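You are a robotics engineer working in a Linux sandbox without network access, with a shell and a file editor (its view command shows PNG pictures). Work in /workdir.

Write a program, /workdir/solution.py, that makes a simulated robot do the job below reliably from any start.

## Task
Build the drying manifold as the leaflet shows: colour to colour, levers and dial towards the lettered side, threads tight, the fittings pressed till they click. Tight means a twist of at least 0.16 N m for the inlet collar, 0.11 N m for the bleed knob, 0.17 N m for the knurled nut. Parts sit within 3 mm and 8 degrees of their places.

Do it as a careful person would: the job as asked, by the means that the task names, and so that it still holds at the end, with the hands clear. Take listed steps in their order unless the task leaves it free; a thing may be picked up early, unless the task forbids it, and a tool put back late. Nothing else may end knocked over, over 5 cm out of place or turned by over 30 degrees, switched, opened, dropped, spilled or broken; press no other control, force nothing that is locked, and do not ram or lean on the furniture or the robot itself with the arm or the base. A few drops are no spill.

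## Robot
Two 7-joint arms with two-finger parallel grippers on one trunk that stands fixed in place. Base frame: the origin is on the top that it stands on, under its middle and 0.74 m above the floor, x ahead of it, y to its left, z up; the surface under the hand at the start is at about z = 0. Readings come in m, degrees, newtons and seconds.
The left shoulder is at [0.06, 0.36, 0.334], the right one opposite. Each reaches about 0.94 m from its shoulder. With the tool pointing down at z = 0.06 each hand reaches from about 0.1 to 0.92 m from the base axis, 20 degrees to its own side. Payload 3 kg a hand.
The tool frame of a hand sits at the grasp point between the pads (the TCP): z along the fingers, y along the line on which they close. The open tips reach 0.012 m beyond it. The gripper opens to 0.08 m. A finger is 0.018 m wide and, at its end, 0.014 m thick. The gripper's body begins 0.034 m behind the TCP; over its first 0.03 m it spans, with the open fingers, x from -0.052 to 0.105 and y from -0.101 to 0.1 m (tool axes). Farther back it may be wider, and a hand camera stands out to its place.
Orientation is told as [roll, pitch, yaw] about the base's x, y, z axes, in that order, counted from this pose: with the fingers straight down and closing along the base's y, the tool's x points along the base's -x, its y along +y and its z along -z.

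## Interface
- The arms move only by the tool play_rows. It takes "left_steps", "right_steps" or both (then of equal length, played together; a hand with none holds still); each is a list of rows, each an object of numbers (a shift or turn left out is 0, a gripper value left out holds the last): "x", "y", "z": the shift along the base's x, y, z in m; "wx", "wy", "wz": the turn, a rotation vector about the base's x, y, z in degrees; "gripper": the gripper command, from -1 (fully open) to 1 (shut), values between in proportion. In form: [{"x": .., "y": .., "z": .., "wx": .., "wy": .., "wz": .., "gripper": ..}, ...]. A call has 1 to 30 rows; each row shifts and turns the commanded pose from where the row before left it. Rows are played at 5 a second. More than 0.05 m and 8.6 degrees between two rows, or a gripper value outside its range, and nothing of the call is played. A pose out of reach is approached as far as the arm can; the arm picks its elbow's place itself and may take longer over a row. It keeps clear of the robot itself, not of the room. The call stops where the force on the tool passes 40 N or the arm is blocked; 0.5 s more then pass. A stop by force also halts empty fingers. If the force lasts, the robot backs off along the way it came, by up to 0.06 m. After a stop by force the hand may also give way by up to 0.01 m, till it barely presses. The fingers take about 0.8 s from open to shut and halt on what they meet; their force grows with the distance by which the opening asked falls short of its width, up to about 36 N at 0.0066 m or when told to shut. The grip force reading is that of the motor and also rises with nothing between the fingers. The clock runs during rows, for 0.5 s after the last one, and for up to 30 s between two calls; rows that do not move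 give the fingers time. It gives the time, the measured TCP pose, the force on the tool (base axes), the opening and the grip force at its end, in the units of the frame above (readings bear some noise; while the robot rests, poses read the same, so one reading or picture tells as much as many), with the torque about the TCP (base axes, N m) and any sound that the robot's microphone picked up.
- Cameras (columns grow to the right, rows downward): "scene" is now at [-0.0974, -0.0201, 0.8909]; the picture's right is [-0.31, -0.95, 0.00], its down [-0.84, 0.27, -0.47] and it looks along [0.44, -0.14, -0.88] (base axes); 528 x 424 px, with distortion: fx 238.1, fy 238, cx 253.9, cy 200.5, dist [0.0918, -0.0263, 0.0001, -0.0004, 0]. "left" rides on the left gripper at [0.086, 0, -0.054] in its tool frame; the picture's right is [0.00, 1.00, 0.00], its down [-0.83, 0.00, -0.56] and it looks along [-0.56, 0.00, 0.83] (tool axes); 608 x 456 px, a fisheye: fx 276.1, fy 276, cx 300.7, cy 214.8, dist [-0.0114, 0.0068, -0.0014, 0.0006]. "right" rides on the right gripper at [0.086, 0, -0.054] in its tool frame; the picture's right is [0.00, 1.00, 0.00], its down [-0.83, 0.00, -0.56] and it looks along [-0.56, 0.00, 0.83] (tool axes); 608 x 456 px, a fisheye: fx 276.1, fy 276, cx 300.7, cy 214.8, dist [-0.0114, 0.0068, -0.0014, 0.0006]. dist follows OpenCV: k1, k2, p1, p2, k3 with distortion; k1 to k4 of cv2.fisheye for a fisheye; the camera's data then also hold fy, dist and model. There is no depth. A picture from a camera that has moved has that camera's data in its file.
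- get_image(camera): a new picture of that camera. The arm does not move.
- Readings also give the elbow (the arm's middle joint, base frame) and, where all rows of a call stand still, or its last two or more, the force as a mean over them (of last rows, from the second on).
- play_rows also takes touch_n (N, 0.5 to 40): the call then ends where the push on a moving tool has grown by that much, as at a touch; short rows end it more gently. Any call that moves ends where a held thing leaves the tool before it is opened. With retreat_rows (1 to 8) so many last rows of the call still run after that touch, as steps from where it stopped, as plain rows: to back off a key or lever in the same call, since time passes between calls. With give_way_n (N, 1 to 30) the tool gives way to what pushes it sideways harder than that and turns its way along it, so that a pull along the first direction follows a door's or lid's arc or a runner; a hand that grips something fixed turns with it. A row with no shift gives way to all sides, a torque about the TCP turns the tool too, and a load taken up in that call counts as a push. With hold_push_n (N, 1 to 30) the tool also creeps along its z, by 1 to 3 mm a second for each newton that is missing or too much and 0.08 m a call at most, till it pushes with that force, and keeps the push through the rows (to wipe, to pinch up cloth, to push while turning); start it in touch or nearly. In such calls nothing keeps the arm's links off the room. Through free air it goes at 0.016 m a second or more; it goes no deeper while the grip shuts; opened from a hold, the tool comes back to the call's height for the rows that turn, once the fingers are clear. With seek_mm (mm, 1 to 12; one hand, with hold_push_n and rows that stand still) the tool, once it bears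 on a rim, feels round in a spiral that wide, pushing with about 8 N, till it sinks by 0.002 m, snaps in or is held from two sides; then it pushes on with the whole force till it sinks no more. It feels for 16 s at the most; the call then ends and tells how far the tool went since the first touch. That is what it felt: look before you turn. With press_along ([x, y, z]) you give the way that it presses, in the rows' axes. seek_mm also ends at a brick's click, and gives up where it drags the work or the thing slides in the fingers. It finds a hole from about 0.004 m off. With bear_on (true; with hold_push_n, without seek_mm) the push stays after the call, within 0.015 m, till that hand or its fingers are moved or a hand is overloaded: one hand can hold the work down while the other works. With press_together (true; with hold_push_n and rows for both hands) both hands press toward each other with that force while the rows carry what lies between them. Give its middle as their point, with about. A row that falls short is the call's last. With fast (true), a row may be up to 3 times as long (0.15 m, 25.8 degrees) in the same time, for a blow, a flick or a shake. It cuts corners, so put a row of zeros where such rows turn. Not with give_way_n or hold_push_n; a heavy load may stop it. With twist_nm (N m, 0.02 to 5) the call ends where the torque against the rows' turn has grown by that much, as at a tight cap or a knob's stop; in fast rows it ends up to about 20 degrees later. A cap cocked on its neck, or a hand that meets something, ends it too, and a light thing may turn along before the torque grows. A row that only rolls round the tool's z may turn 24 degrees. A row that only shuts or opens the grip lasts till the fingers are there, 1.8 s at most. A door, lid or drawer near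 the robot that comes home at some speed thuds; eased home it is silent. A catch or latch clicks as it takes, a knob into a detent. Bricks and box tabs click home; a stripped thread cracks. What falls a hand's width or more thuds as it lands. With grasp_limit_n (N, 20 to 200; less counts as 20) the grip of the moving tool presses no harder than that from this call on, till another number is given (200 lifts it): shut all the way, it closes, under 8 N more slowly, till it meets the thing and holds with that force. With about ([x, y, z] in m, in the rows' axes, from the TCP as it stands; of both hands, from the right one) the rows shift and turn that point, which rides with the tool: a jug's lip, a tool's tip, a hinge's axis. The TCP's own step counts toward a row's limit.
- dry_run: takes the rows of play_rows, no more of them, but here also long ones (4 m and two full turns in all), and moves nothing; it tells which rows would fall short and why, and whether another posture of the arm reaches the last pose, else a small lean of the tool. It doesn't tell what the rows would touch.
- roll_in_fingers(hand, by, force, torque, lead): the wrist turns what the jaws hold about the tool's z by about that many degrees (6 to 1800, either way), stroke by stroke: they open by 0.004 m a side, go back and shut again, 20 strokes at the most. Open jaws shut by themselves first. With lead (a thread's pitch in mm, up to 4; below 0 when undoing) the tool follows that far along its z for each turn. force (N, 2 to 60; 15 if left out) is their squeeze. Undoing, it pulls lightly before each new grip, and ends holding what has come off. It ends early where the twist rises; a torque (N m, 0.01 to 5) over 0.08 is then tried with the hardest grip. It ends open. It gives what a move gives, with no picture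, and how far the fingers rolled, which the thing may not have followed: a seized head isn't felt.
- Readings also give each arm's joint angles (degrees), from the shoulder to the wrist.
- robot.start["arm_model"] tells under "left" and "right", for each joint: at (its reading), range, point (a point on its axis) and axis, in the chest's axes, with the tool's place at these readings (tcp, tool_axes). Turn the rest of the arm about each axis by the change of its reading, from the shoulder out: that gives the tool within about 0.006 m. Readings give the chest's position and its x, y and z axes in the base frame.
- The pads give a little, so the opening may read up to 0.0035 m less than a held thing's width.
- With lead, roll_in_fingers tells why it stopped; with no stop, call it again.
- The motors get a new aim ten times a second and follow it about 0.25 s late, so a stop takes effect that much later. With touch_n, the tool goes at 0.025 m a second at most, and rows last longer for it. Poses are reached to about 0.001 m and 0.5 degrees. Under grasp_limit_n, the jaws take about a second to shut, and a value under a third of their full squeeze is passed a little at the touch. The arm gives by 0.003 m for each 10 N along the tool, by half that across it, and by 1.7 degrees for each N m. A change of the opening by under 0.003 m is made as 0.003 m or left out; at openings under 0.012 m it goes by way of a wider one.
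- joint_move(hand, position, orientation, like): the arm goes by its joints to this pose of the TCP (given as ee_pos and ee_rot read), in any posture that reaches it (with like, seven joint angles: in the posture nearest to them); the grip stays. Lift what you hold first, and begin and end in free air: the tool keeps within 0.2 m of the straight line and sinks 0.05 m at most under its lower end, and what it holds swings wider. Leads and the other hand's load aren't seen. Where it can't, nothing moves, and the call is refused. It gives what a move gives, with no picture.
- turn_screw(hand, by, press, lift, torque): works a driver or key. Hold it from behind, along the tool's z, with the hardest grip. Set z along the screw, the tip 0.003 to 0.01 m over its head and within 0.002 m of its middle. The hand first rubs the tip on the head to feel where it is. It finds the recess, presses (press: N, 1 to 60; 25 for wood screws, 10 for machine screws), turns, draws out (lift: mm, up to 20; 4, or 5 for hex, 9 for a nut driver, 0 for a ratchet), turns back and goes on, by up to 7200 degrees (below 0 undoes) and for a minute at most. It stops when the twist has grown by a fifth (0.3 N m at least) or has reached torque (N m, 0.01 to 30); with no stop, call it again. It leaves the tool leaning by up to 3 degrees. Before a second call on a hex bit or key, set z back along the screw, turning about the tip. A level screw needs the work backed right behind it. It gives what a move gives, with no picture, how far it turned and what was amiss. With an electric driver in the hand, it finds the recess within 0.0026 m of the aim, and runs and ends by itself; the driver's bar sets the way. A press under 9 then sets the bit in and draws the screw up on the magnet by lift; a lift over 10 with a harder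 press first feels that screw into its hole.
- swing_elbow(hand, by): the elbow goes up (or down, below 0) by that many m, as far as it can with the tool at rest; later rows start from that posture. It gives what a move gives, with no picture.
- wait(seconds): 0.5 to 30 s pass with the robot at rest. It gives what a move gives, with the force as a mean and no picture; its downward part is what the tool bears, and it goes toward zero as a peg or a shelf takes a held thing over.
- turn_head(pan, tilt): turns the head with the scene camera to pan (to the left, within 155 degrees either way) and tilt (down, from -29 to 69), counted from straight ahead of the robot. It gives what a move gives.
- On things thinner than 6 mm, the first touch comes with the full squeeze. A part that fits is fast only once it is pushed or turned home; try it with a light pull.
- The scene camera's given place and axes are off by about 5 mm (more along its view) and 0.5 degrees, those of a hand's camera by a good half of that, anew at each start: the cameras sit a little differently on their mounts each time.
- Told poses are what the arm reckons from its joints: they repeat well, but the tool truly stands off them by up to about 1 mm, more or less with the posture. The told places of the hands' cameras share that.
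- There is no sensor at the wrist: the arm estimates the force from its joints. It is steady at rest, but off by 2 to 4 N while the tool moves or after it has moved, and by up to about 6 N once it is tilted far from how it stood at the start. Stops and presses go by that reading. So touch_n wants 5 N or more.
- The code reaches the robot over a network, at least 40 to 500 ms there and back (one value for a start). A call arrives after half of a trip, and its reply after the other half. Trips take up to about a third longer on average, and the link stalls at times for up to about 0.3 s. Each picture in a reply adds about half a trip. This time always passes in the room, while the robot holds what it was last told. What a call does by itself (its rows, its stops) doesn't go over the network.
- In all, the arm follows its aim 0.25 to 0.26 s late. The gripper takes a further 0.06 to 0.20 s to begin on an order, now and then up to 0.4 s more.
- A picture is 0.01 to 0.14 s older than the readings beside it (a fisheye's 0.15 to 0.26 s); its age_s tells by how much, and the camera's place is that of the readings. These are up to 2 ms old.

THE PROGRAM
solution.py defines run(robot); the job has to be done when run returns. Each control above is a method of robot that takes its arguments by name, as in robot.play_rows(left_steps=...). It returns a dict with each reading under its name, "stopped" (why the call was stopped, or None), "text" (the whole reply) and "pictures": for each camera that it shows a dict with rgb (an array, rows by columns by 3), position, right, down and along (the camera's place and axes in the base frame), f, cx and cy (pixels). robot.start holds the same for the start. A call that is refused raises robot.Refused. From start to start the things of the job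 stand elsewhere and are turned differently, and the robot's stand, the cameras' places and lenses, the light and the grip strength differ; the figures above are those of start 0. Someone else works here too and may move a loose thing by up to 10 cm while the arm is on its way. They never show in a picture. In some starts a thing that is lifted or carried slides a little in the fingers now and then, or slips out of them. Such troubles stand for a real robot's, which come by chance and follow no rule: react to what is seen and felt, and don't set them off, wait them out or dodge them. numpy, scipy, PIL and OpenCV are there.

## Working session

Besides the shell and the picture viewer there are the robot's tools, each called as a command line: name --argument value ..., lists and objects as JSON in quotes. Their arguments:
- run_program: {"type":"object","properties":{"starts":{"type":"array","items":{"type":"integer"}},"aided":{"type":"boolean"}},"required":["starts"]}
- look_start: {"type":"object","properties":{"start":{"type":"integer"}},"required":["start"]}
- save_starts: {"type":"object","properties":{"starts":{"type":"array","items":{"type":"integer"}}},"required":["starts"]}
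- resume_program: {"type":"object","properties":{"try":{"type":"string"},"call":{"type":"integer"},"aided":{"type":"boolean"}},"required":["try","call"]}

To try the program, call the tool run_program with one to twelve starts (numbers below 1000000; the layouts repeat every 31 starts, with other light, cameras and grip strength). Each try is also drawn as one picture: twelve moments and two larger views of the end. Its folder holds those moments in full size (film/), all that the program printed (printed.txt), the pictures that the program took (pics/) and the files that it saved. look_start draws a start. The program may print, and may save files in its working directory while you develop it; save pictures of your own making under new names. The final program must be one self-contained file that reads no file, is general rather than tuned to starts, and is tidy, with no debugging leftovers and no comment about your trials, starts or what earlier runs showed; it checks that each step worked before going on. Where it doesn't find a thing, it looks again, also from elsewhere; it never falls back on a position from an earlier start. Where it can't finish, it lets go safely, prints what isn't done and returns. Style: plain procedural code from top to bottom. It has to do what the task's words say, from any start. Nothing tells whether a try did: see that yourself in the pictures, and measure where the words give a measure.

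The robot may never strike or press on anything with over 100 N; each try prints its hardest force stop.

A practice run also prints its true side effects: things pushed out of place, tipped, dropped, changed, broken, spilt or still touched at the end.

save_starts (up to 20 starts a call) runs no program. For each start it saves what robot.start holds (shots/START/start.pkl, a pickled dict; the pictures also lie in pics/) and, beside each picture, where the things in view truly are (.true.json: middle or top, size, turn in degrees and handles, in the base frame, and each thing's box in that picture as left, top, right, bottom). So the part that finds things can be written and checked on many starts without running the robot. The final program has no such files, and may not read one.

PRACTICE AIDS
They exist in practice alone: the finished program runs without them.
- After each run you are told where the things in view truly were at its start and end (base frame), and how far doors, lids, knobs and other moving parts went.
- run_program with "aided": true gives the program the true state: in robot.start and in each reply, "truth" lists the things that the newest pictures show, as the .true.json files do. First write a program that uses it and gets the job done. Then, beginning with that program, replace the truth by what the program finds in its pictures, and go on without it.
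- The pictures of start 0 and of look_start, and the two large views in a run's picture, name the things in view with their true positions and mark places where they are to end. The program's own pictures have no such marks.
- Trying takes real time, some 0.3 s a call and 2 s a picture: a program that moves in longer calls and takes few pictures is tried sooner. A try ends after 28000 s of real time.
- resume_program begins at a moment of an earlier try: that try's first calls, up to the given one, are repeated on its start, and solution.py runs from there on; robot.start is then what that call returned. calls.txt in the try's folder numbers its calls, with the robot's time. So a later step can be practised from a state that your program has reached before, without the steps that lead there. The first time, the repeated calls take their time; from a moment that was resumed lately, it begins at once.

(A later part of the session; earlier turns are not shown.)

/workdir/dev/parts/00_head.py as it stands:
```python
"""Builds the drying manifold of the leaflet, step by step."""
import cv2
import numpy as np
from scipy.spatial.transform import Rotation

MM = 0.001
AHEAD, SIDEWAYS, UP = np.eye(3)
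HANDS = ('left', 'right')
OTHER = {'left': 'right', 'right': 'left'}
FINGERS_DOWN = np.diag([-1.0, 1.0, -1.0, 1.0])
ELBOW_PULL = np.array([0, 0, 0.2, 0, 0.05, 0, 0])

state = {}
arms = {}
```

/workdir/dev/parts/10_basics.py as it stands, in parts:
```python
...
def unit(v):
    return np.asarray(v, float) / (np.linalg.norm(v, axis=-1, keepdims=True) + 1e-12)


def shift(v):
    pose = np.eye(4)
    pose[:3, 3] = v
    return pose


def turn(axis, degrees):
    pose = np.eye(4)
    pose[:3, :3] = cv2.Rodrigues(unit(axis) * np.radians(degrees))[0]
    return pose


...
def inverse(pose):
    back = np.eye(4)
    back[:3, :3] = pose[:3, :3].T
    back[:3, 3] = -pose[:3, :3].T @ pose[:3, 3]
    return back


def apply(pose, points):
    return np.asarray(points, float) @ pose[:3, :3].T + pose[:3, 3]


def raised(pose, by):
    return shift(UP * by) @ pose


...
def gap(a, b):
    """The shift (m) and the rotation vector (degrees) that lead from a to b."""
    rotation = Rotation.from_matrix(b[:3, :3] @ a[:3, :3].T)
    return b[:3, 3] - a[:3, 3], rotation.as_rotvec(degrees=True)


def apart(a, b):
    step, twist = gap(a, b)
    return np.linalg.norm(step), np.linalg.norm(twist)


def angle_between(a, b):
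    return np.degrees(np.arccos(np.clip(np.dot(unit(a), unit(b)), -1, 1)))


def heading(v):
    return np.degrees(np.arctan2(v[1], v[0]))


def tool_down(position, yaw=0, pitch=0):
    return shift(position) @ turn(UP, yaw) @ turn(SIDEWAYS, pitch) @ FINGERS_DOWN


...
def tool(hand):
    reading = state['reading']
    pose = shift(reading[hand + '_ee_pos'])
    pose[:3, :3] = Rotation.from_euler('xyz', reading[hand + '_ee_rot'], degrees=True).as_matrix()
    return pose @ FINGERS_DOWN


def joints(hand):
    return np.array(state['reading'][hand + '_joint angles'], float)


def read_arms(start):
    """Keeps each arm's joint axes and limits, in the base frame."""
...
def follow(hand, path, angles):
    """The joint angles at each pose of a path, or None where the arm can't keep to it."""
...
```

```bash
cd /workdir && cat > dev/build.sh <<'E'
#!/bin/bash
# usage: build.sh [dev main]   (no argument: the final program)
cd /workdir
if [ -z "$1" ]; then cat dev/parts/*.py > solution.py; else cat dev/parts/*.py dev/$1 > solution.py; fi
python -c "import ast;ast.parse(open('/workdir/solution.py').read())" && wc -l solution.py
E
chmod +x dev/build.sh
cat > dev/parts/20_camera.py <<'E'


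# ---------------------------------------------------------------- cameras

def project(view, points):
    """The pixels at which a view shows these points."""
    x, y, z = np.moveaxis(apply(inverse(view['pose']), points), -1, 0)
    k = view['dist']
    if view['model'] == 'fisheye':
        radius = np.hypot(x, y) + 1e-12
        angle = np.arctan2(radius, z)
        scale = angle * np.polyval([k[3], k[2], k[1], k[0], 1], angle ** 2) / radius
    else:
        z = np.maximum(z, 0.5 * np.hypot(x, y))
        scale = np.polyval([k[4], k[1], k[0], 1], (x * x + y * y) / z ** 2) / z
    return np.stack([view['cx'] + view['f'] * scale * x, view['cy'] + view['fy'] * scale * y], axis=-1)


def sample(image, pixels):
    """The image's values at these pixels, 0 outside it."""
    grid = np.asarray(pixels, np.float32).reshape(-1, pixels.shape[-2], 2)
    values = cv2.remap(image, grid, None, cv2.INTER_LINEAR)
    return values.reshape(pixels.shape[:-1] + image.shape[2:])


def photograph(camera):
    view = dict(state['robot'].get_image(camera=camera)['pictures'][camera], camera=camera)
    view['told'] = shift(view['position'])
    view['told'][:3, :3] = np.stack([view['right'], view['down'], view['along']], axis=1)
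    view['pose'] = view['told']
    if camera in HANDS:
        view.update(tool=tool(camera), opening=width(camera))
    return view
E
cat > dev/parts/50_motion.py <<'E'


# ---------------------------------------------------------------- moving

def command(name, **arguments):
    state['reading'] = getattr(state['robot'], name)(**arguments)
    return state['reading']


def width(hand):
    return state['reading'][hand + '_width']


def row_of(step, twist):
    return {key: float(value) for key, value in zip(('x', 'y', 'z', 'wx', 'wy', 'wz'), np.r_[step, twist])}


def rows_along(start, path, stride=0.048):
    rows = []
    for pose in path:
        step, twist = gap(start, pose)
        count = int(max(np.linalg.norm(step) / stride, np.linalg.norm(twist) / 8.4)) + 1
        rows += [row_of(step / count, twist / count) for _ in range(count)]
        start = pose
    return rows


def still(count):
    return [{'x': 0.0} for _ in range(count)]


def play(hand, rows, **options):
    for first in range(0, len(rows), 30):
        reply = command('play_rows', **{hand + '_steps': rows[first:first + 30]}, **options)
        if reply['stopped']:
            break
    return reply


def move(hand, path, opening=None, stride=0.048, **options):
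    """Goes through the poses of path and tells whether the tool arrived."""
    rows = rows_along(tool(hand), path, stride) + still(1)
    if opening is not None:
        rows[0]['gripper'] = 1 - opening / 0.04
    play(hand, rows, **options)
    distance, angle = apart(tool(hand), path[-1])
    return distance < 4 * MM and angle < 3


def crossing(hand, start, goal, long_way):
    """Poses that lead from start to goal round the arm's own foot, rolling the short or the long way."""
    swing = angle_between(start[:3, 2], goal[:3, 2])
    axis = np.cross(start[:3, 2], goal[:3, 2]) + 1e-9 * AHEAD
    rest = inverse(turn(axis, swing) @ start) @ goal
    roll = heading(rest[:3, 0])
    roll -= 360 * np.sign(roll) * long_way
    foot = arms[hand]['points'][0][:2]
    nearest = min(0.33, np.linalg.norm(start[:2, 3] - foot), np.linalg.norm(goal[:2, 3] - foot))
    count = int(max(apart(start, goal)[0] / 0.095, np.hypot(swing, roll) / 24.5)) + 1
    path = []
    for part in np.linspace(0, 1, count + 1):
        pose = turn(axis, swing * part) @ start @ turn(UP, roll * part)
        pose[:3, 3] = start[:3, 3] + part * (goal[:3, 3] - start[:3, 3])
        pose[:2, 3] = foot + unit(pose[:2, 3] - foot) * max(nearest, np.linalg.norm(pose[:2, 3] - foot))
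        path.append(pose)
    return path


def route(hand, start, angles, goal):
    """A path up, over everything and down to goal, with the joint angles at its end; or None."""
    for long_way in (False, True):
        path = [raised(pose, lift_needed(pose)) for pose in crossing(hand, start, goal, long_way)]
        levels = np.array([pose[2, 3] for pose in path])
        levels = np.minimum(np.maximum.accumulate(levels), np.maximum.accumulate(levels[::-1])[::-1])
        path = [raised(pose, level - pose[2, 3]) for pose, level in zip(path, levels)] + [goal]
        postures = follow(hand, path, angles)
        if postures:
            return path, postures[-1]
    return None


def travel(hand, goal, opening=None):
    way = route(hand, tool(hand), joints(hand), goal)
    return way is not None and move(hand, way[0], opening)


def parking(hand):
    side = 1 if hand == 'left' else -1
    return tool_down([0.33, 0.68 * side, 0.3], 30 * side)
E
cat > dev/collect.py <<'E'
import pickle
def lift_needed(pose):
    return max(0, (0.33 if pose[0, 3] > 0.53 else 0.16) - pose[2, 3])
def view_pose(cam, yaw, pitch):
    T = tool_down([0, 0, 0], yaw, pitch)
    return shift(np.array(cam) - apply(T, [0.086, 0, -0.054])) @ T
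def run(robot):
    state.update(robot=robot, reading=robot.start); read_arms(robot.start)
    c = [t for t in robot.start['truth'] if t['name'] == 'manifold block'][0]['centre']
    views = []
    for h in HANDS:
        move(h, [raised(tool(h), max(0, 0.33 - tool(h)[2, 3]))])
        if not travel(h, parking(h)): print('no park', h)
    views.append(photograph('scene'))
    for h, s in (('left', 1), ('right', -1)):
        for dx, dy, z, yaw, pitch in ((0.04, 0.28, 0.24, 0, 15), (-0.12, 0.27, 0.24, 0, 34), (-0.13, 0.08, 0.24, 0, 34), (0.04, 0.08, 0.24, 0, 15),
                                      (0.0, 0.06, 0.21, 80, 15), (0.0, 0.13, 0.21, -90, 5)):
            T = view_pose([c[0] + dx, c[1] + s * dy, z], s * yaw, pitch)
            home = np.r_[0.42, s * 0.25, T[2, 3]]
            for k in range(8):
                goal = shift(unit(home - T[:3, 3]) * 0.02 * k) @ T
                way = route(h, tool(h), joints(h), goal)
                if way: break
            else:
                print('no view', h, dx, dy); continue
            ok = move(h, way[0]); play(h, still(1))
            e = apart(tool(h), goal)
            if k or not ok or abs(way[1] - joints(h)).max() > 12: print(h, dx, dy, 'k', k, ok, np.round(e, 4), np.round(way[1]), joints(h))
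            views.append(photograph(h))
        if not travel(h, parking(h)): print('no park', h)
    pickle.dump(dict(views=views, truth=robot.start['truth'], start={k: v for k, v in robot.start.items() if k != 'pictures'}), open('survey.pkl', 'wb'))
E
dev/build.sh collect.py
```

```text
303 solution.py
```

run_program --starts '[6,14,0]' --aided true

```text
start 6: the program ran to its end; ended at 70 s after 43 calls; force stops 0; side effects: none; picture: runs/011_start6/film.png
truly, at the start (base frame, m): manifold block middle [0.405, -0.28, 0.04], turned -90.0 degrees; pleated filter middle [0.587, 0.009, 0.021], turned 100.0 degrees; hanging eye middle [0.266, -0.346, 0.037], turned 173.0 degrees; inlet collar middle [0.473, 0.005, 0.034], turned -90.0 degrees; knurled nut middle [0.241, -0.503, 0.019], turned -15.0 degrees; knurled nut middle [0.144, -0.435, 0.01], turned 110.0 degrees; bleed knob middle [0.338, -0.574, 0.026], turned -90.0 degrees; pressure gauge middle [0.498, -0.489, 0.018], turned 95.0 degrees; blanking stopper middle [0.235, 0.003, 0.019], turned 114.0 degrees; blanking stopper middle [0.545, -0.044, 0.01], turned 50.0 degrees; red valve middle [0.261, -0.052, 0.017], turned 43.0 degrees; blue valve middle [0.465, -0.092, 0.017], turned -72.0 degrees; yellow valve middle [0.271, -0.253, 0.017], turned -71.0 degrees; green valve middle [0.389, -0.094, 0.036], turned -90.0 degrees; red hose tail middle [0.393, -0.574, 0.035], turned -90.0 degrees; blue hose tail middle [0.338, -0.47, 0.035], turned -90.0 degrees
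truly, at the end (base frame, m): manifold block middle [0.405, -0.28, 0.04], turned -90.0 degrees; pleated filter middle [0.587, 0.009, 0.021], turned 100.0 degrees; hanging eye middle [0.266, -0.346, 0.037], turned 173.0 degrees; inlet collar middle [0.473, 0.005, 0.034], turned -90.0 degrees; knurled nut middle [0.241, -0.503, 0.019], turned -15.0 degrees; knurled nut middle [0.144, -0.435, 0.01], turned 110.0 degrees; bleed knob middle [0.338, -0.574, 0.026], turned -90.0 degrees; pressure gauge middle [0.498, -0.489, 0.018], turned 95.0 degrees; blanking stopper middle [0.235, 0.003, 0.019], turned 114.0 degrees; blanking stopper middle [0.545, -0.044, 0.01], turned 50.0 degrees; red valve middle [0.261, -0.052, 0.017], turned 43.0 degrees; blue valve middle [0.465, -0.092, 0.017], turned -72.0 degrees; yellow valve middle [0.271, -0.253, 0.017], turned -71.0 degrees; green valve middle [0.389, -0.094, 0.036], turned -90.0 degrees; red hose tail middle [0.393, -0.574, 0.035], turned -90.0 degrees; blue hose tail middle [0.338, -0.47, 0.035], turned -90.0 degrees
left -0.12 0.27 k 0 True [0.0006 0.1371] [ 23.  16.  23. 129.  20.  63.  33.] [  9.6  18.   36.9 129.   15.6  61.3  36.9]
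left 0.04 0.08 k 0 True [0.0004 0.3606] [41. 49. 11. 69.  3. 73. 48.] [32.4 50.6 24.4 69.3 -7.7 72.8 52.7]

start 14: the program ran to its end; ended at 68 s after 43 calls; force stops 0; side effects: none; picture: runs/011_start14/film.png
truly, at the start (base frame, m): manifold block middle [0.405, 0.12, 0.04], turned -90.0 degrees; pleated filter middle [0.493, 0.343, 0.03], turned 15.0 degrees; hanging eye middle [0.275, 0.203, 0.037], turned 79.0 degrees; inlet collar middle [0.473, 0.405, 0.034], turned -90.0 degrees; knurled nut middle [0.109, 0.063, 0.01], turned -41.0 degrees; knurled nut middle [0.215, 0.037, 0.019], turned -41.0 degrees; bleed knob middle [0.44, -0.073, 0.022], turned -171.0 degrees; pressure gauge middle [0.488, -0.17, 0.018], turned -65.0 degrees; blanking stopper middle [0.279, 0.397, 0.019], turned -178.0 degrees; blanking stopper middle [0.574, 0.364, 0.01], turned -174.0 degrees; red valve middle [0.327, 0.358, 0.036], turned -90.0 degrees; blue valve middle [0.389, 0.41, 0.036], turned -90.0 degrees; yellow valve middle [0.327, 0.306, 0.036], turned -90.0 degrees; green valve middle [0.553, 0.415, 0.014], turned 133.0 degrees; red hose tail middle [0.393, -0.174, 0.035], turned -90.0 degrees; blue hose tail middle [0.444, -0.179, 0.017], turned -142.0 degrees
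truly, at the end (base frame, m): manifold block middle [0.405, 0.12, 0.04], turned -90.0 degrees; pleated filter middle [0.493, 0.343, 0.03], turned 15.0 degrees; hanging eye middle [0.275, 0.203, 0.037], turned 79.0 degrees; inlet collar middle [0.473, 0.405, 0.034], turned -90.0 degrees; knurled nut middle [0.109, 0.063, 0.01], turned -41.0 degrees; knurled nut middle [0.215, 0.037, 0.019], turned -41.0 degrees; bleed knob middle [0.44, -0.073, 0.022], turned -171.0 degrees; pressure gauge middle [0.488, -0.17, 0.018], turned -65.0 degrees; blanking stopper middle [0.279, 0.397, 0.019], turned -178.0 degrees; blanking stopper middle [0.574, 0.364, 0.01], turned -174.0 degrees; red valve middle [0.327, 0.358, 0.036], turned -90.0 degrees; blue valve middle [0.389, 0.41, 0.036], turned -90.0 degrees; yellow valve middle [0.327, 0.306, 0.036], turned -90.0 degrees; green valve middle [0.553, 0.415, 0.014], turned 133.0 degrees; red hose tail middle [0.393, -0.174, 0.035], turned -90.0 degrees; blue hose tail middle [0.444, -0.179, 0.017], turned -142.0 degrees

start 0: the program ran to its end; ended at 74 s after 43 calls; force stops 0; side effects: none; picture: runs/011_start0/film.png
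truly, at the start (base frame, m): manifold block middle [0.405, -0.18, 0.04], turned -90.0 degrees; pleated filter middle [0.548, 0.116, 0.021], turned -157.0 degrees; hanging eye middle [0.263, -0.113, 0.037], turned -69.0 degrees; inlet collar middle [0.473, 0.105, 0.034], turned -90.0 degrees; knurled nut middle [0.173, -0.135, 0.013], turned -90.0 degrees; knurled nut middle [0.221, -0.283, 0.019], turned 31.0 degrees; bleed knob middle [0.338, -0.474, 0.026], turned -90.0 degrees; pressure gauge middle [0.435, -0.488, 0.018], turned 25.0 degrees; blanking stopper middle [0.29, 0.033, 0.019], turned -121.0 degrees; blanking stopper middle [0.446, 0.006, 0.019], turned 9.0 degrees; red valve middle [0.254, 0.128, 0.017], turned 49.0 degrees; blue valve middle [0.389, 0.11, 0.036], turned -90.0 degrees; yellow valve middle [0.285, -0.021, 0.017], turned -15.0 degrees; green valve middle [0.544, 0.075, 0.012], turned 155.0 degrees; red hose tail middle [0.467, -0.366, 0.017], turned 93.0 degrees; blue hose tail middle [0.499, -0.214, 0.017], turned 173.0 degrees
truly, at the end (base frame, m): manifold block middle [0.405, -0.18, 0.04], turned -90.0 degrees; pleated filter middle [0.548, 0.116, 0.021], turned -157.0 degrees; hanging eye middle [0.263, -0.113, 0.037], turned -69.0 degrees; inlet collar middle [0.473, 0.105, 0.034], turned -90.0 degrees; knurled nut middle [0.173, -0.135, 0.013], turned -90.0 degrees; knurled nut middle [0.221, -0.283, 0.019], turned 31.0 degrees; bleed knob middle [0.338, -0.474, 0.026], turned -90.0 degrees; pressure gauge middle [0.435, -0.488, 0.018], turned 25.0 degrees; blanking stopper middle [0.29, 0.033, 0.019], turned -121.0 degrees; blanking stopper middle [0.446, 0.006, 0.019], turned 9.0 degrees; red valve middle [0.254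, 0.128, 0.017], turned 49.0 degrees; blue valve middle [0.389, 0.11, 0.036], turned -90.0 degrees; yellow valve middle [0.285, -0.021, 0.017], turned -15.0 degrees; green valve middle [0.544, 0.075, 0.012], turned 155.0 degrees; red hose tail middle [0.467, -0.366, 0.017], turned 93.0 degrees; blue hose tail middle [0.499, -0.214, 0.017], turned 173.0 degrees
right 0.0 0.06 k 0 True [0.0008 0.3299] [  2.  -7.   4. 161.  31.  31.  58.] [-11.3  -7.   18.1 160.7  34.5  31.5  55.8]
```

run_program --starts '[1,2,3,4,5,7,8,9,10,11,12,13]' --aided true

```text
start 1: the program ran to its end; ended at 70 s after 43 calls; force stops 0; side effects: none; picture: runs/012_start1/film.png
truly, at the start (base frame, m): manifold block middle [0.405, 0.02, 0.04], turned -90.0 degrees; pleated filter middle [0.478, 0.225, 0.03], turned -90.0 degrees; hanging eye middle [0.26, -0.054, 0.037], turned 177.0 degrees; inlet collar middle [0.55, 0.305, 0.03], turned -94.0 degrees; knurled nut middle [0.192, -0.196, 0.019], turned -31.0 degrees; knurled nut middle [0.139, -0.099, 0.01], turned 159.0 degrees; bleed knob middle [0.496, -0.226, 0.022], turned 118.0 degrees; pressure gauge middle [0.42, -0.274, 0.042], turned -170.0 degrees; blanking stopper middle [0.295, 0.212, 0.019], turned -126.0 degrees; blanking stopper middle [0.436, 0.206, 0.019], turned -82.0 degrees; red valve middle [0.308, 0.013, 0.017], turned 24.0 degrees; blue valve middle [0.389, 0.31, 0.036], turned -90.0 degrees; yellow valve middle [0.268, 0.12, 0.017], turned 109.0 degrees; green valve middle [0.501, 0.043, 0.017], turned -109.0 degrees; red hose tail middle [0.44, -0.181, 0.017], turned 167.0 degrees; blue hose tail middle [0.338, -0.308, 0.009], turned 178.0 degrees
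truly, at the end (base frame, m): manifold block middle [0.405, 0.02, 0.04], turned -90.0 degrees; pleated filter middle [0.478, 0.225, 0.03], turned -90.0 degrees; hanging eye middle [0.26, -0.054, 0.037], turned 177.0 degrees; inlet collar middle [0.55, 0.305, 0.03], turned -94.0 degrees; knurled nut middle [0.192, -0.196, 0.019], turned -31.0 degrees; knurled nut middle [0.139, -0.099, 0.01], turned 159.0 degrees; bleed knob middle [0.496, -0.226, 0.022], turned 118.0 degrees; pressure gauge middle [0.42, -0.274, 0.042], turned -170.0 degrees; blanking stopper middle [0.295, 0.212, 0.019], turned -126.0 degrees; blanking stopper middle [0.436, 0.206, 0.019], turned -82.0 degrees; red valve middle [0.308, 0.013, 0.017], turned 24.0 degrees; blue valve middle [0.389, 0.31, 0.036], turned -90.0 degrees; yellow valve middle [0.268, 0.12, 0.017], turned 109.0 degrees; green valve middle [0.501, 0.043, 0.017], turned -109.0 degrees; red hose tail middle [0.44, -0.181, 0.017], turned 167.0 degrees; blue hose tail middle [0.338, -0.308, 0.009], turned 178.0 degrees

start 2: the program ran to its end; ended at 69 s after 43 calls; force stops 0; side effects: none; picture: runs/012_start2/film.png
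truly, at the start (base frame, m): manifold block middle [0.405, -0.18, 0.04], turned -90.0 degrees; pleated filter middle [0.477, 0.013, 0.03], turned -128.0 degrees; hanging eye middle [0.258, -0.18, 0.037], turned -90.0 degrees; inlet collar middle [0.473, 0.105, 0.034], turned -90.0 degrees; knurled nut middle [0.213, -0.139, 0.019], turned 103.0 degrees; knurled nut middle [0.115, -0.171, 0.01], turned -141.0 degrees; bleed knob middle [0.497, -0.431, 0.022], turned 111.0 degrees; pressure gauge middle [0.44, -0.42, 0.018], turned 41.0 degrees; blanking stopper middle [0.299, -0.079, 0.019], turned -59.0 degrees; blanking stopper middle [0.56, 0.05, 0.014], turned -9.0 degrees; red valve middle [0.313, -0.196, 0.017], turned 52.0 degrees; blue valve middle [0.597, 0.121, 0.008], turned -144.0 degrees; yellow valve middle [0.226, 0.081, 0.017], turned -156.0 degrees; green valve middle [0.389, 0.006, 0.036], turned -90.0 degrees; red hose tail middle [0.426, -0.491, 0.017], turned -171.0 degrees; blue hose tail middle [0.504, -0.327, 0.017], turned 130.0 degrees
truly, at the end (base frame, m): manifold block middle [0.405, -0.18, 0.04], turned -90.0 degrees; pleated filter middle [0.477, 0.013, 0.03], turned -128.0 degrees; hanging eye middle [0.258, -0.18, 0.037], turned -90.0 degrees; inlet collar middle [0.473, 0.105, 0.034], turned -90.0 degrees; knurled nut middle [0.213, -0.139, 0.019], turned 103.0 degrees; knurled nut middle [0.115, -0.171, 0.01], turned -141.0 degrees; bleed knob middle [0.497, -0.431, 0.022], turned 111.0 degrees; pressure gauge middle [0.44, -0.42, 0.018], turned 41.0 degrees; blanking stopper middle [0.299, -0.079, 0.019], turned -59.0 degrees; blanking stopper middle [0.56, 0.05, 0.014], turned -9.0 degrees; red valve middle [0.313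, -0.196, 0.017], turned 52.0 degrees; blue valve middle [0.597, 0.121, 0.008], turned -144.0 degrees; yellow valve middle [0.226, 0.081, 0.017], turned -156.0 degrees; green valve middle [0.389, 0.006, 0.036], turned -90.0 degrees; red hose tail middle [0.426, -0.491, 0.017], turned -171.0 degrees; blue hose tail middle [0.504, -0.327, 0.017], turned 130.0 degrees

start 3: the program ran to its end; ended at 66 s after 43 calls; force stops 0; side effects: none; picture: runs/012_start3/film.png
truly, at the start (base frame, m): manifold block middle [0.405, -0.18, 0.04], turned -90.0 degrees; pleated filter middle [0.45, 0.03, 0.03], turned 149.0 degrees; hanging eye middle [0.267, -0.129, 0.037], turned 55.0 degrees; inlet collar middle [0.473, 0.105, 0.034], turned -90.0 degrees; knurled nut middle [0.235, -0.221, 0.019], turned -174.0 degrees; knurled nut middle [0.195, -0.136, 0.019], turned -118.0 degrees; bleed knob middle [0.338, -0.474, 0.026], turned -90.0 degrees; pressure gauge middle [0.493, -0.407, 0.018], turned 36.0 degrees; blanking stopper middle [0.237, 0.122, 0.019], turned 151.0 degrees; blanking stopper middle [0.557, 0.062, 0.01], turned 72.0 degrees; red valve middle [0.295, 0.015, 0.017], turned -39.0 degrees; blue valve middle [0.389, 0.11, 0.036], turned -90.0 degrees; yellow valve middle [0.313, -0.233, 0.017], turned -89.0 degrees; green valve middle [0.389, 0.006, 0.036], turned -90.0 degrees; red hose tail middle [0.393, -0.474, 0.035], turned -90.0 degrees; blue hose tail middle [0.468, -0.352, 0.018], turned 160.0 degrees
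truly, at the end (base frame, m): manifold block middle [0.405, -0.18, 0.04], turned -90.0 degrees; pleated filter middle [0.45, 0.03, 0.03], turned 149.0 degrees; hanging eye middle [0.267, -0.129, 0.037], turned 55.0 degrees; inlet collar middle [0.473, 0.105, 0.034], turned -90.0 degrees; knurled nut middle [0.235, -0.221, 0.019], turned -174.0 degrees; knurled nut middle [0.195, -0.136, 0.019], turned -118.0 degrees; bleed knob middle [0.338, -0.474, 0.026], turned -90.0 degrees; pressure gauge middle [0.493, -0.407, 0.018], turned 36.0 degrees; blanking stopper middle [0.237, 0.122, 0.019], turned 151.0 degrees; blanking stopper middle [0.557, 0.062, 0.01], turned 72.0 degrees; red valve middle [0.295, 0.015, 0.017], turned -39.0 degrees; blue valve middle [0.389, 0.11, 0.036], turned -90.0 degrees; yellow valve middle [0.313, -0.233, 0.017], turned -89.0 degrees; green valve middle [0.389, 0.006, 0.036], turned -90.0 degrees; red hose tail middle [0.393, -0.474, 0.035], turned -90.0 degrees; blue hose tail middle [0.468, -0.352, 0.018], turned 160.0 degrees
left 0.04 0.28 k 0 True [0.0013 0.3074] [ 21.  16.   7. 122.   6.  56.  24.] [ 37.2  16.2  -9.7 121.9  11.6  56.1  19.7]
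right 0.0 0.06 k 0 True [0.0008 0.3606] [  3.  -7.   3. 161.  31.  31.  58.] [ -8.5  -6.9  15.1 160.9  33.8  30.8  56.5]

start 4: the program ran to its end; ended at 71 s after 43 calls; force stops 0; side effects: none; picture: runs/012_start4/film.png
truly, at the start (base frame, m): manifold block middle [0.405, -0.18, 0.04], turned -90.0 degrees; pleated filter middle [0.441, 0.01, 0.03], turned -104.0 degrees; hanging eye middle [0.258, -0.18, 0.037], turned -90.0 degrees; inlet collar middle [0.569, 0.105, 0.025], turned -115.0 degrees; knurled nut middle [0.174, -0.113, 0.013], turned -102.0 degrees; knurled nut middle [0.189, -0.241, 0.019], turned 150.0 degrees; bleed knob middle [0.338, -0.474, 0.026], turned -90.0 degrees; pressure gauge middle [0.393, -0.422, 0.045], turned -90.0 degrees; blanking stopper middle [0.24, 0.088, 0.019], turned -123.0 degrees; blanking stopper middle [0.425, 0.097, 0.019], turned -88.0 degrees; red valve middle [0.312, -0.1, 0.017], turned 20.0 degrees; blue valve middle [0.495, -0.056, 0.017], turned 151.0 degrees; yellow valve middle [0.282, -0.019, 0.017], turned 14.0 degrees; green valve middle [0.497, 0.018, 0.017], turned 69.0 degrees; red hose tail middle [0.502, -0.246, 0.018], turned 115.0 degrees; blue hose tail middle [0.463, -0.466, 0.018], turned -27.0 degrees
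truly, at the end (base frame, m): manifold block middle [0.405, -0.18, 0.04], turned -90.0 degrees; pleated filter middle [0.441, 0.01, 0.03], turned -104.0 degrees; hanging eye middle [0.258, -0.18, 0.037], turned -90.0 degrees; inlet collar middle [0.569, 0.105, 0.025], turned -115.0 degrees; knurled nut middle [0.174, -0.113, 0.013], turned -102.0 degrees; knurled nut middle [0.189, -0.241, 0.019], turned 150.0 degrees; bleed knob middle [0.338, -0.474, 0.026], turned -90.0 degrees; pressure gauge middle [0.393, -0.422, 0.045], turned -90.0 degrees; blanking stopper middle [0.24, 0.088, 0.019], turned -123.0 degrees; blanking stopper middle [0.425, 0.097, 0.019], turned -88.0 degrees; red valve middle [0.312, -0.1, 0.017], turned 20.0 degrees; blue valve middle [0.495, -0.056, 0.017], turned 151.0 degrees; yellow valve middle [0.282, -0.019, 0.017], turned 14.0 degrees; green valve middle [0.497, 0.018, 0.017], turned 69.0 degrees; red hose tail middle [0.502, -0.246, 0.018], turned 115.0 degrees; blue hose tail middle [0.463, -0.466, 0.018], turned -27.0 degrees

start 5: the program ran to its end; ended at 67 s after 43 calls; force stops 0; side effects: none; picture: runs/012_start5/film.png
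truly, at the start (base frame, m): manifold block middle [0.405, -0.18, 0.04], turned -90.0 degrees; pleated filter middle [0.453, 0.024, 0.03], turned 139.0 degrees; hanging eye middle [0.258, -0.18, 0.037], turned -90.0 degrees; inlet collar middle [0.473, 0.105, 0.034], turned -90.0 degrees; knurled nut middle [0.156, -0.094, 0.01], turned -105.0 degrees; knurled nut middle [0.212, -0.223, 0.019], turned 143.0 degrees; bleed knob middle [0.338, -0.474, 0.026], turned -90.0 degrees; pressure gauge middle [0.49, -0.45, 0.018], turned 104.0 degrees; blanking stopper middle [0.308, -0.051, 0.019], turned 31.0 degrees; blanking stopper middle [0.503, -0.171, 0.019], turned 99.0 degrees; red valve middle [0.314, -0.242, 0.017], turned -97.0 degrees; blue valve middle [0.58, 0.089, 0.008], turned -166.0 degrees; yellow valve middle [0.256, 0.076, 0.017], turned -157.0 degrees; green valve middle [0.389, 0.006, 0.036], turned -90.0 degrees; red hose tail middle [0.502, -0.225, 0.017], turned 143.0 degrees; blue hose tail middle [0.509, -0.358, 0.017], turned 92.0 degrees
truly, at the end (base frame, m): manifold block middle [0.405, -0.18, 0.04], turned -90.0 degrees; pleated filter middle [0.453, 0.024, 0.03], turned 139.0 degrees; hanging eye middle [0.258, -0.18, 0.037], turned -90.0 degrees; inlet collar middle [0.473, 0.105, 0.034], turned -90.0 degrees; knurled nut middle [0.156, -0.094, 0.01], turned -105.0 degrees; knurled nut middle [0.212, -0.223, 0.019], turned 143.0 degrees; bleed knob middle [0.338, -0.474, 0.026], turned -90.0 degrees; pressure gauge middle [0.49, -0.45, 0.018], turned 104.0 degrees; blanking stopper middle [0.308, -0.051, 0.019], turned 31.0 degrees; blanking stopper middle [0.503, -0.171, 0.019], turned 99.0 degrees; red valve middle [0.314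, -0.242, 0.017], turned -97.0 degrees; blue valve middle [0.58, 0.089, 0.008], turned -166.0 degrees; yellow valve middle [0.256, 0.076, 0.017], turned -157.0 degrees; green valve middle [0.389, 0.006, 0.036], turned -90.0 degrees; red hose tail middle [0.502, -0.225, 0.017], turned 143.0 degrees; blue hose tail middle [0.509, -0.358, 0.017], turned 92.0 degrees
left 0.04 0.28 k 0 True [0.0011 0.3145] [ 21.  16.   7. 122.   6.  56.  24.] [ 38.4  16.2 -10.9 121.8  11.7  56.3  20.1]
right 0.0 0.06 k 0 True [0.0009 0.2457] [  3.  -7.   3. 161.  31.  31.  58.] [-10.   -6.9  16.5 160.7  33.7  31.6  56.5]

start 7: the program ran to its end; ended at 68 s after 43 calls; force stops 0; side effects: none; picture: runs/012_start7/film.png
truly, at the start (base frame, m): manifold block middle [0.405, -0.18, 0.04], turned -90.0 degrees; pleated filter middle [0.444, 0.032, 0.03], turned -98.0 degrees; hanging eye middle [0.272, -0.244, 0.037], turned 178.0 degrees; inlet collar middle [0.473, 0.105, 0.034], turned -90.0 degrees; knurled nut middle [0.204, -0.133, 0.019], turned 70.0 degrees; knurled nut middle [0.246, -0.188, 0.019], turned 134.0 degrees; bleed knob middle [0.469, -0.398, 0.022], turned 80.0 degrees; pressure gauge middle [0.433, -0.419, 0.018], turned -175.0 degrees; blanking stopper middle [0.232, 0.116, 0.019], turned -77.0 degrees; blanking stopper middle [0.506, -0.044, 0.019], turned 11.0 degrees; red valve middle [0.294, 0.087, 0.018], turned -42.0 degrees; blue valve middle [0.389, 0.11, 0.036], turned -90.0 degrees; yellow valve middle [0.281, -0.012, 0.017], turned 149.0 degrees; green valve middle [0.603, 0.072, 0.008], turned -173.0 degrees; red hose tail middle [0.447, -0.489, 0.018], turned -112.0 degrees; blue hose tail middle [0.338, -0.37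, 0.035], turned -90.0 degrees
truly, at the end (base frame, m): manifold block middle [0.405, -0.18, 0.04], turned -90.0 degrees; pleated filter middle [0.444, 0.032, 0.03], turned -98.0 degrees; hanging eye middle [0.272, -0.244, 0.037], turned 178.0 degrees; inlet collar middle [0.473, 0.105, 0.034], turned -90.0 degrees; knurled nut middle [0.204, -0.133, 0.019], turned 70.0 degrees; knurled nut middle [0.246, -0.188, 0.019], turned 134.0 degrees; bleed knob middle [0.469, -0.398, 0.022], turned 80.0 degrees; pressure gauge middle [0.433, -0.419, 0.018], turned -175.0 degrees; blanking stopper middle [0.232, 0.116, 0.019], turned -77.0 degrees; blanking stopper middle [0.506, -0.044, 0.019], turned 11.0 degrees; red valve middle [0.294, 0.087, 0.018], turned -42.0 degrees; blue valve middle [0.389, 0.11, 0.036], turned -90.0 degrees; yellow valve middle [0.281, -0.012, 0.017], turned 149.0 degrees; green valve middle [0.603, 0.072, 0.008], turned -173.0 degrees; red hose tail middle [0.447, -0.489, 0.018], turned -112.0 degrees; blue hose tail middle [0.338, -0.37, 0.035], turned -90.0 degrees

start 8: the program ran to its end; ended at 81 s after 43 calls; force stops 0; side effects: none; picture: runs/012_start8/film.png
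truly, at the start (base frame, m): manifold block middle [0.405, -0.18, 0.04], turned -90.0 degrees; pleated filter middle [0.578, 0.106, 0.021], turned 57.0 degrees; hanging eye middle [0.258, -0.122, 0.037], turned -77.0 degrees; inlet collar middle [0.441, 0.108, 0.034], turned -7.0 degrees; knurled nut middle [0.122, -0.215, 0.01], turned 137.0 degrees; knurled nut middle [0.216, -0.361, 0.019], turned -2.0 degrees; bleed knob middle [0.338, -0.474, 0.026], turned -90.0 degrees; pressure gauge middle [0.457, -0.447, 0.018], turned -145.0 degrees; blanking stopper middle [0.315, -0.124, 0.019], turned -91.0 degrees; blanking stopper middle [0.494, 0.019, 0.019], turned -124.0 degrees; red valve middle [0.285, 0.054, 0.017], turned 165.0 degrees; blue valve middle [0.433, 0.04, 0.017], turned 6.0 degrees; yellow valve middle [0.229, 0.051, 0.017], turned -174.0 degrees; green valve middle [0.389, 0.006, 0.036], turned -90.0 degrees; red hose tail middle [0.441, -0.388, 0.018], turned 87.0 degrees; blue hose tail middle [0.338, -0.37, 0.035], turned -90.0 degrees
truly, at the end (base frame, m): manifold block middle [0.405, -0.18, 0.04], turned -90.0 degrees; pleated filter middle [0.578, 0.106, 0.021], turned 57.0 degrees; hanging eye middle [0.258, -0.122, 0.037], turned -77.0 degrees; inlet collar middle [0.441, 0.108, 0.034], turned -7.0 degrees; knurled nut middle [0.122, -0.215, 0.01], turned 137.0 degrees; knurled nut middle [0.216, -0.361, 0.019], turned -2.0 degrees; bleed knob middle [0.338, -0.474, 0.026], turned -90.0 degrees; pressure gauge middle [0.457, -0.447, 0.018], turned -145.0 degrees; blanking stopper middle [0.315, -0.124, 0.019], turned -91.0 degrees; blanking stopper middle [0.494, 0.019, 0.019], turned -124.0 degrees; red valve middle [0.285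, 0.054, 0.017], turned 165.0 degrees; blue valve middle [0.433, 0.04, 0.017], turned 6.0 degrees; yellow valve middle [0.229, 0.051, 0.017], turned -174.0 degrees; green valve middle [0.389, 0.006, 0.036], turned -90.0 degrees; red hose tail middle [0.441, -0.388, 0.018], turned 87.0 degrees; blue hose tail middle [0.338, -0.37, 0.035], turned -90.0 degrees
left 0.04 0.28 k 0 True [0.0011 0.3145] [ 21.  16.   7. 122.   6.  56.  24.] [ 33.8  15.9  -6.1 122.   10.5  55.9  20.5]
right 0.0 0.06 k 0 True [0.0017 0.2653] [  3.  -7.   3. 161.  31.  31.  58.] [ -9.9  -6.9  16.3 160.7  33.8  31.7  56.4]

start 9: the program ran to its end; ended at 74 s after 43 calls; force stops 0; side effects: none; picture: runs/012_start9/film.png
truly, at the start (base frame, m): manifold block middle [0.405, -0.18, 0.04], turned -90.0 degrees; pleated filter middle [0.478, 0.025, 0.03], turned -90.0 degrees; hanging eye middle [0.27, -0.16, 0.037], turned 58.0 degrees; inlet collar middle [0.473, 0.105, 0.034], turned -90.0 degrees; knurled nut middle [0.223, -0.257, 0.019], turned -29.0 degrees; knurled nut middle [0.141, -0.196, 0.01], turned -178.0 degrees; bleed knob middle [0.484, -0.457, 0.022], turned -163.0 degrees; pressure gauge middle [0.393, -0.422, 0.045], turned -90.0 degrees; blanking stopper middle [0.214, 0.067, 0.019], turned 35.0 degrees; blanking stopper middle [0.393, 0.058, 0.026], turned -90.0 degrees; red valve middle [0.277, -0.08, 0.017], turned -24.0 degrees; blue valve middle [0.389, 0.11, 0.036], turned -90.0 degrees; yellow valve middle [0.229, 0.154, 0.008], turned 92.0 degrees; green valve middle [0.506, -0.123, 0.017], turned 86.0 degrees; red hose tail middle [0.445, -0.437, 0.017], turned -174.0 degrees; blue hose tail middle [0.441, -0.369, 0.017],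 turned -149.0 degrees
truly, at the end (base frame, m): manifold block middle [0.405, -0.18, 0.04], turned -90.0 degrees; pleated filter middle [0.478, 0.025, 0.03], turned -90.0 degrees; hanging eye middle [0.27, -0.16, 0.037], turned 58.0 degrees; inlet collar middle [0.473, 0.105, 0.034], turned -90.0 degrees; knurled nut middle [0.223, -0.257, 0.019], turned -29.0 degrees; knurled nut middle [0.141, -0.196, 0.01], turned -178.0 degrees; bleed knob middle [0.484, -0.457, 0.022], turned -163.0 degrees; pressure gauge middle [0.393, -0.422, 0.045], turned -90.0 degrees; blanking stopper middle [0.214, 0.067, 0.019], turned 35.0 degrees; blanking stopper middle [0.393, 0.058, 0.026], turned -90.0 degrees; red valve middle [0.277, -0.08, 0.017], turned -24.0 degrees; blue valve middle [0.389, 0.11, 0.036], turned -90.0 degrees; yellow valve middle [0.229, 0.154, 0.008], turned 92.0 degrees; green valve middle [0.506, -0.123, 0.017], turned 86.0 degrees; red hose tail middle [0.445, -0.437, 0.017], turned -174.0 degrees; blue hose tail middle [0.441, -0.369, 0.017], turned -149.0 degrees

start 10: the program ran to its end; ended at 80 s after 43 calls; force stops 0; side effects: none; picture: runs/012_start10/film.png
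truly, at the start (base frame, m): manifold block middle [0.405, -0.18, 0.04], turned -90.0 degrees; pleated filter middle [0.462, 0.016, 0.03], turned 31.0 degrees; hanging eye middle [0.295, -0.246, 0.037], turned -97.0 degrees; inlet collar middle [0.473, 0.105, 0.034], turned -90.0 degrees; knurled nut middle [0.228, -0.053, 0.019], turned 111.0 degrees; knurled nut middle [0.21, -0.386, 0.019], turned -115.0 degrees; bleed knob middle [0.335, -0.546, 0.013], turned -167.0 degrees; pressure gauge middle [0.438, -0.385, 0.018], turned -16.0 degrees; blanking stopper middle [0.262, 0.001, 0.019], turned 86.0 degrees; blanking stopper middle [0.545, 0.125, 0.01], turned 130.0 degrees; red valve middle [0.304, -0.002, 0.033], turned 111.0 degrees; blue valve middle [0.441, 0.059, 0.017], turned 83.0 degrees; yellow valve middle [0.274, 0.118, 0.017], turned 126.0 degrees; green valve middle [0.495, -0.184, 0.017], turned -148.0 degrees; red hose tail middle [0.442, -0.442, 0.017], turned -167.0 degrees; blue hose tail middle [0.338, -0.37, 0.035], turned -90.0 degrees
truly, at the end (base frame, m): manifold block middle [0.405, -0.18, 0.04], turned -90.0 degrees; pleated filter middle [0.462, 0.016, 0.03], turned 31.0 degrees; hanging eye middle [0.295, -0.246, 0.037], turned -97.0 degrees; inlet collar middle [0.473, 0.105, 0.034], turned -90.0 degrees; knurled nut middle [0.228, -0.053, 0.019], turned 111.0 degrees; knurled nut middle [0.21, -0.386, 0.019], turned -115.0 degrees; bleed knob middle [0.335, -0.546, 0.013], turned -167.0 degrees; pressure gauge middle [0.438, -0.385, 0.018], turned -16.0 degrees; blanking stopper middle [0.262, 0.001, 0.019], turned 86.0 degrees; blanking stopper middle [0.545, 0.125, 0.01], turned 130.0 degrees; red valve middle [0.304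, -0.002, 0.033], turned 111.0 degrees; blue valve middle [0.441, 0.059, 0.017], turned 83.0 degrees; yellow valve middle [0.274, 0.118, 0.017], turned 126.0 degrees; green valve middle [0.495, -0.184, 0.017], turned -148.0 degrees; red hose tail middle [0.442, -0.442, 0.017], turned -167.0 degrees; blue hose tail middle [0.338, -0.37, 0.035], turned -90.0 degrees
left 0.04 0.28 k 0 True [0.0013 0.2236] [ 20.  16.   8. 122.   6.  56.  24.] [ 33.3  16.1  -5.7 121.8  10.3  56.1  21. ]

start 11: the program ran to its end; ended at 67 s after 43 calls; force stops 0; side effects: none; picture: runs/012_start11/film.png
truly, at the start (base frame, m): manifold block middle [0.405, -0.18, 0.04], turned -90.0 degrees; pleated filter middle [0.59, 0.068, 0.021], turned -91.0 degrees; hanging eye middle [0.227, 0.049, 0.037], turned -84.0 degrees; inlet collar middle [0.473, 0.105, 0.034], turned -90.0 degrees; knurled nut middle [0.166, -0.153, 0.01], turned -18.0 degrees; knurled nut middle [0.21, -0.069, 0.019], turned -21.0 degrees; bleed knob middle [0.448, -0.479, 0.022], turned 155.0 degrees; pressure gauge middle [0.503, -0.146, 0.018], turned -77.0 degrees; blanking stopper middle [0.279, 0.041, 0.019], turned -171.0 degrees; blanking stopper middle [0.555, 0.117, 0.01], turned 78.0 degrees; red valve middle [0.285, 0.082, 0.017], turned 6.0 degrees; blue valve middle [0.389, 0.11, 0.036], turned -90.0 degrees; yellow valve middle [0.302, -0.02, 0.018], turned -19.0 degrees; green valve middle [0.473, 0.039, 0.017], turned -113.0 degrees; red hose tail middle [0.393, -0.474, 0.035], turned -90.0 degrees; blue hose tail middle [0.338, -0.37, 0.035], turned -90.0 degrees
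truly, at the end (base frame, m): manifold block middle [0.405, -0.18, 0.04], turned -90.0 degrees; pleated filter middle [0.59, 0.068, 0.021], turned -91.0 degrees; hanging eye middle [0.227, 0.049, 0.037], turned -84.0 degrees; inlet collar middle [0.473, 0.105, 0.034], turned -90.0 degrees; knurled nut middle [0.166, -0.153, 0.01], turned -18.0 degrees; knurled nut middle [0.21, -0.069, 0.019], turned -21.0 degrees; bleed knob middle [0.448, -0.479, 0.022], turned 155.0 degrees; pressure gauge middle [0.503, -0.146, 0.018], turned -77.0 degrees; blanking stopper middle [0.279, 0.041, 0.019], turned -171.0 degrees; blanking stopper middle [0.555, 0.117, 0.01], turned 78.0 degrees; red valve middle [0.285, 0.082, 0.017], turned 6.0 degrees; blue valve middle [0.389, 0.11, 0.036], turned -90.0 degrees; yellow valve middle [0.302, -0.02, 0.018], turned -19.0 degrees; green valve middle [0.473, 0.039, 0.017], turned -113.0 degrees; red hose tail middle [0.393, -0.474, 0.035], turned -90.0 degrees; blue hose tail middle [0.338, -0.37, 0.035], turned -90.0 degrees

start 12: the program ran to its end; ended at 67 s after 43 calls; force stops 0; side effects: none; picture: runs/012_start12/film.png
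truly, at the start (base frame, m): manifold block middle [0.405, -0.18, 0.04], turned -90.0 degrees; pleated filter middle [0.478, 0.025, 0.03], turned -90.0 degrees; hanging eye middle [0.274, -0.137, 0.037], turned 131.0 degrees; inlet collar middle [0.604, 0.102, 0.025], turned -176.0 degrees; knurled nut middle [0.248, -0.023, 0.019], turned 18.0 degrees; knurled nut middle [0.243, -0.327, 0.019], turned 82.0 degrees; bleed knob middle [0.338, -0.474, 0.026], turned -90.0 degrees; pressure gauge middle [0.47, -0.467, 0.018], turned 128.0 degrees; blanking stopper middle [0.221, 0.05, 0.019], turned -117.0 degrees; blanking stopper middle [0.393, 0.058, 0.026], turned -90.0 degrees; red valve middle [0.296, 0.026, 0.017], turned -26.0 degrees; blue valve middle [0.389, 0.11, 0.036], turned -90.0 degrees; yellow valve middle [0.221, 0.092, 0.017], turned -122.0 degrees; green valve middle [0.389, 0.006, 0.036], turned -90.0 degrees; red hose tail middle [0.425, -0.482, 0.017], turned 164.0 degrees; blue hose tail middle [0.502, -0.255, 0.017], turned 137.0 degrees
truly, at the end (base frame, m): manifold block middle [0.405, -0.18, 0.04], turned -90.0 degrees; pleated filter middle [0.478, 0.025, 0.03], turned -90.0 degrees; hanging eye middle [0.274, -0.137, 0.037], turned 131.0 degrees; inlet collar middle [0.604, 0.102, 0.025], turned -176.0 degrees; knurled nut middle [0.248, -0.023, 0.019], turned 18.0 degrees; knurled nut middle [0.243, -0.327, 0.019], turned 82.0 degrees; bleed knob middle [0.338, -0.474, 0.026], turned -90.0 degrees; pressure gauge middle [0.47, -0.467, 0.018], turned 128.0 degrees; blanking stopper middle [0.221, 0.05, 0.019], turned -117.0 degrees; blanking stopper middle [0.393, 0.058, 0.026], turned -90.0 degrees; red valve middle [0.296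, 0.026, 0.017], turned -26.0 degrees; blue valve middle [0.389, 0.11, 0.036], turned -90.0 degrees; yellow valve middle [0.221, 0.092, 0.017], turned -122.0 degrees; green valve middle [0.389, 0.006, 0.036], turned -90.0 degrees; red hose tail middle [0.425, -0.482, 0.017], turned 164.0 degrees; blue hose tail middle [0.502, -0.255, 0.017], turned 137.0 degrees

start 13: the program ran to its end; ended at 81 s after 43 calls; force stops 0; side effects: none; picture: runs/012_start13/film.png
truly, at the start (base frame, m): manifold block middle [0.405, -0.28, 0.04], turned -90.0 degrees; pleated filter middle [0.57, -0.005, 0.021], turned 4.0 degrees; hanging eye middle [0.258, -0.28, 0.037], turned -90.0 degrees; inlet collar middle [0.473, 0.005, 0.034], turned -90.0 degrees; knurled nut middle [0.202, -0.497, 0.019], turned -175.0 degrees; knurled nut middle [0.251, -0.405, 0.019], turned -75.0 degrees; bleed knob middle [0.338, -0.574, 0.026], turned -90.0 degrees; pressure gauge middle [0.393, -0.522, 0.045], turned -90.0 degrees; blanking stopper middle [0.296, -0.039, 0.019], turned -55.0 degrees; blanking stopper middle [0.494, -0.058, 0.019], turned 176.0 degrees; red valve middle [0.268, -0.09, 0.017], turned 69.0 degrees; blue valve middle [0.389, 0.01, 0.036], turned -90.0 degrees; yellow valve middle [0.221, 0.006, 0.017], turned 105.0 degrees; green valve middle [0.542, 0.028, 0.008], turned -1.0 degrees; red hose tail middle [0.428, -0.493, 0.017], turned -169.0 degrees; blue hose tail middle [0.439, -0.572, 0.017], turned -89.0 degrees
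truly, at the end (base frame, m): manifold block middle [0.405, -0.28, 0.04], turned -90.0 degrees; pleated filter middle [0.57, -0.005, 0.021], turned 4.0 degrees; hanging eye middle [0.258, -0.28, 0.037], turned -90.0 degrees; inlet collar middle [0.473, 0.005, 0.034], turned -90.0 degrees; knurled nut middle [0.202, -0.497, 0.019], turned -175.0 degrees; knurled nut middle [0.251, -0.405, 0.019], turned -75.0 degrees; bleed knob middle [0.338, -0.574, 0.026], turned -90.0 degrees; pressure gauge middle [0.393, -0.522, 0.045], turned -90.0 degrees; blanking stopper middle [0.296, -0.039, 0.019], turned -55.0 degrees; blanking stopper middle [0.494, -0.058, 0.019], turned 176.0 degrees; red valve middle [0.268, -0.09, 0.017], turned 69.0 degrees; blue valve middle [0.389, 0.01, 0.036], turned -90.0 degrees; yellow valve middle [0.221, 0.006, 0.017], turned 105.0 degrees; green valve middle [0.542, 0.028, 0.008], turned -1.0 degrees; red hose tail middle [0.428, -0.493, 0.017], turned -169.0 degrees; blue hose tail middle [0.439, -0.572, 0.017], turned -89.0 degrees
```

```bash
cd /workdir; ls -la --time-style=full-iso runs/011_start6/survey.pkl runs/012*/survey.pkl; df -h /workdir | tail -1
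```

```text
-rw-r--r-- 1 agent agent 10668856 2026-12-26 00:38:41.072847395 +0000 runs/011_start6/survey.pkl
-rw-r--r-- 1 agent agent 10668838 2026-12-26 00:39:57.152843978 +0000 runs/012_start1/survey.pkl
-rw-r--r-- 1 agent agent 10668843 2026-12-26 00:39:46.552844455 +0000 runs/012_start10/survey.pkl
-rw-r--r-- 1 agent agent 10668854 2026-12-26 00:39:40.636844720 +0000 runs/012_start11/survey.pkl
-rw-r--r-- 1 agent agent 10668842 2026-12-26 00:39:45.028844523 +0000 runs/012_start12/survey.pkl
-rw-r--r-- 1 agent agent 10668857 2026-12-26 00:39:46.812844443 +0000 runs/012_start13/survey.pkl
-rw-r--r-- 1 agent agent 10668855 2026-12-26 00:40:13.840843229 +0000 runs/012_start2/survey.pkl
-rw-r--r-- 1 agent agent 10668855 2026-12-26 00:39:58.784843905 +0000 runs/012_start3/survey.pkl
-rw-r--r-- 1 agent agent 10668850 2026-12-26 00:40:11.900843316 +0000 runs/012_start4/survey.pkl
-rw-r--r-- 1 agent agent 10668848 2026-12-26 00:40:09.596843420 +0000 runs/012_start5/survey.pkl
-rw-r--r-- 1 agent agent 10668846 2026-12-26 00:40:11.236843346 +0000 runs/012_start7/survey.pkl
-rw-r--r-- 1 agent agent 10668852 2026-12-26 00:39:58.140843934 +0000 runs/012_start8/survey.pkl
-rw-r--r-- 1 agent agent 10668854 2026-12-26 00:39:59.856843857 +0000 runs/012_start9/survey.pkl
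/dev/vda        252G  2.0G   80G   3% /
```

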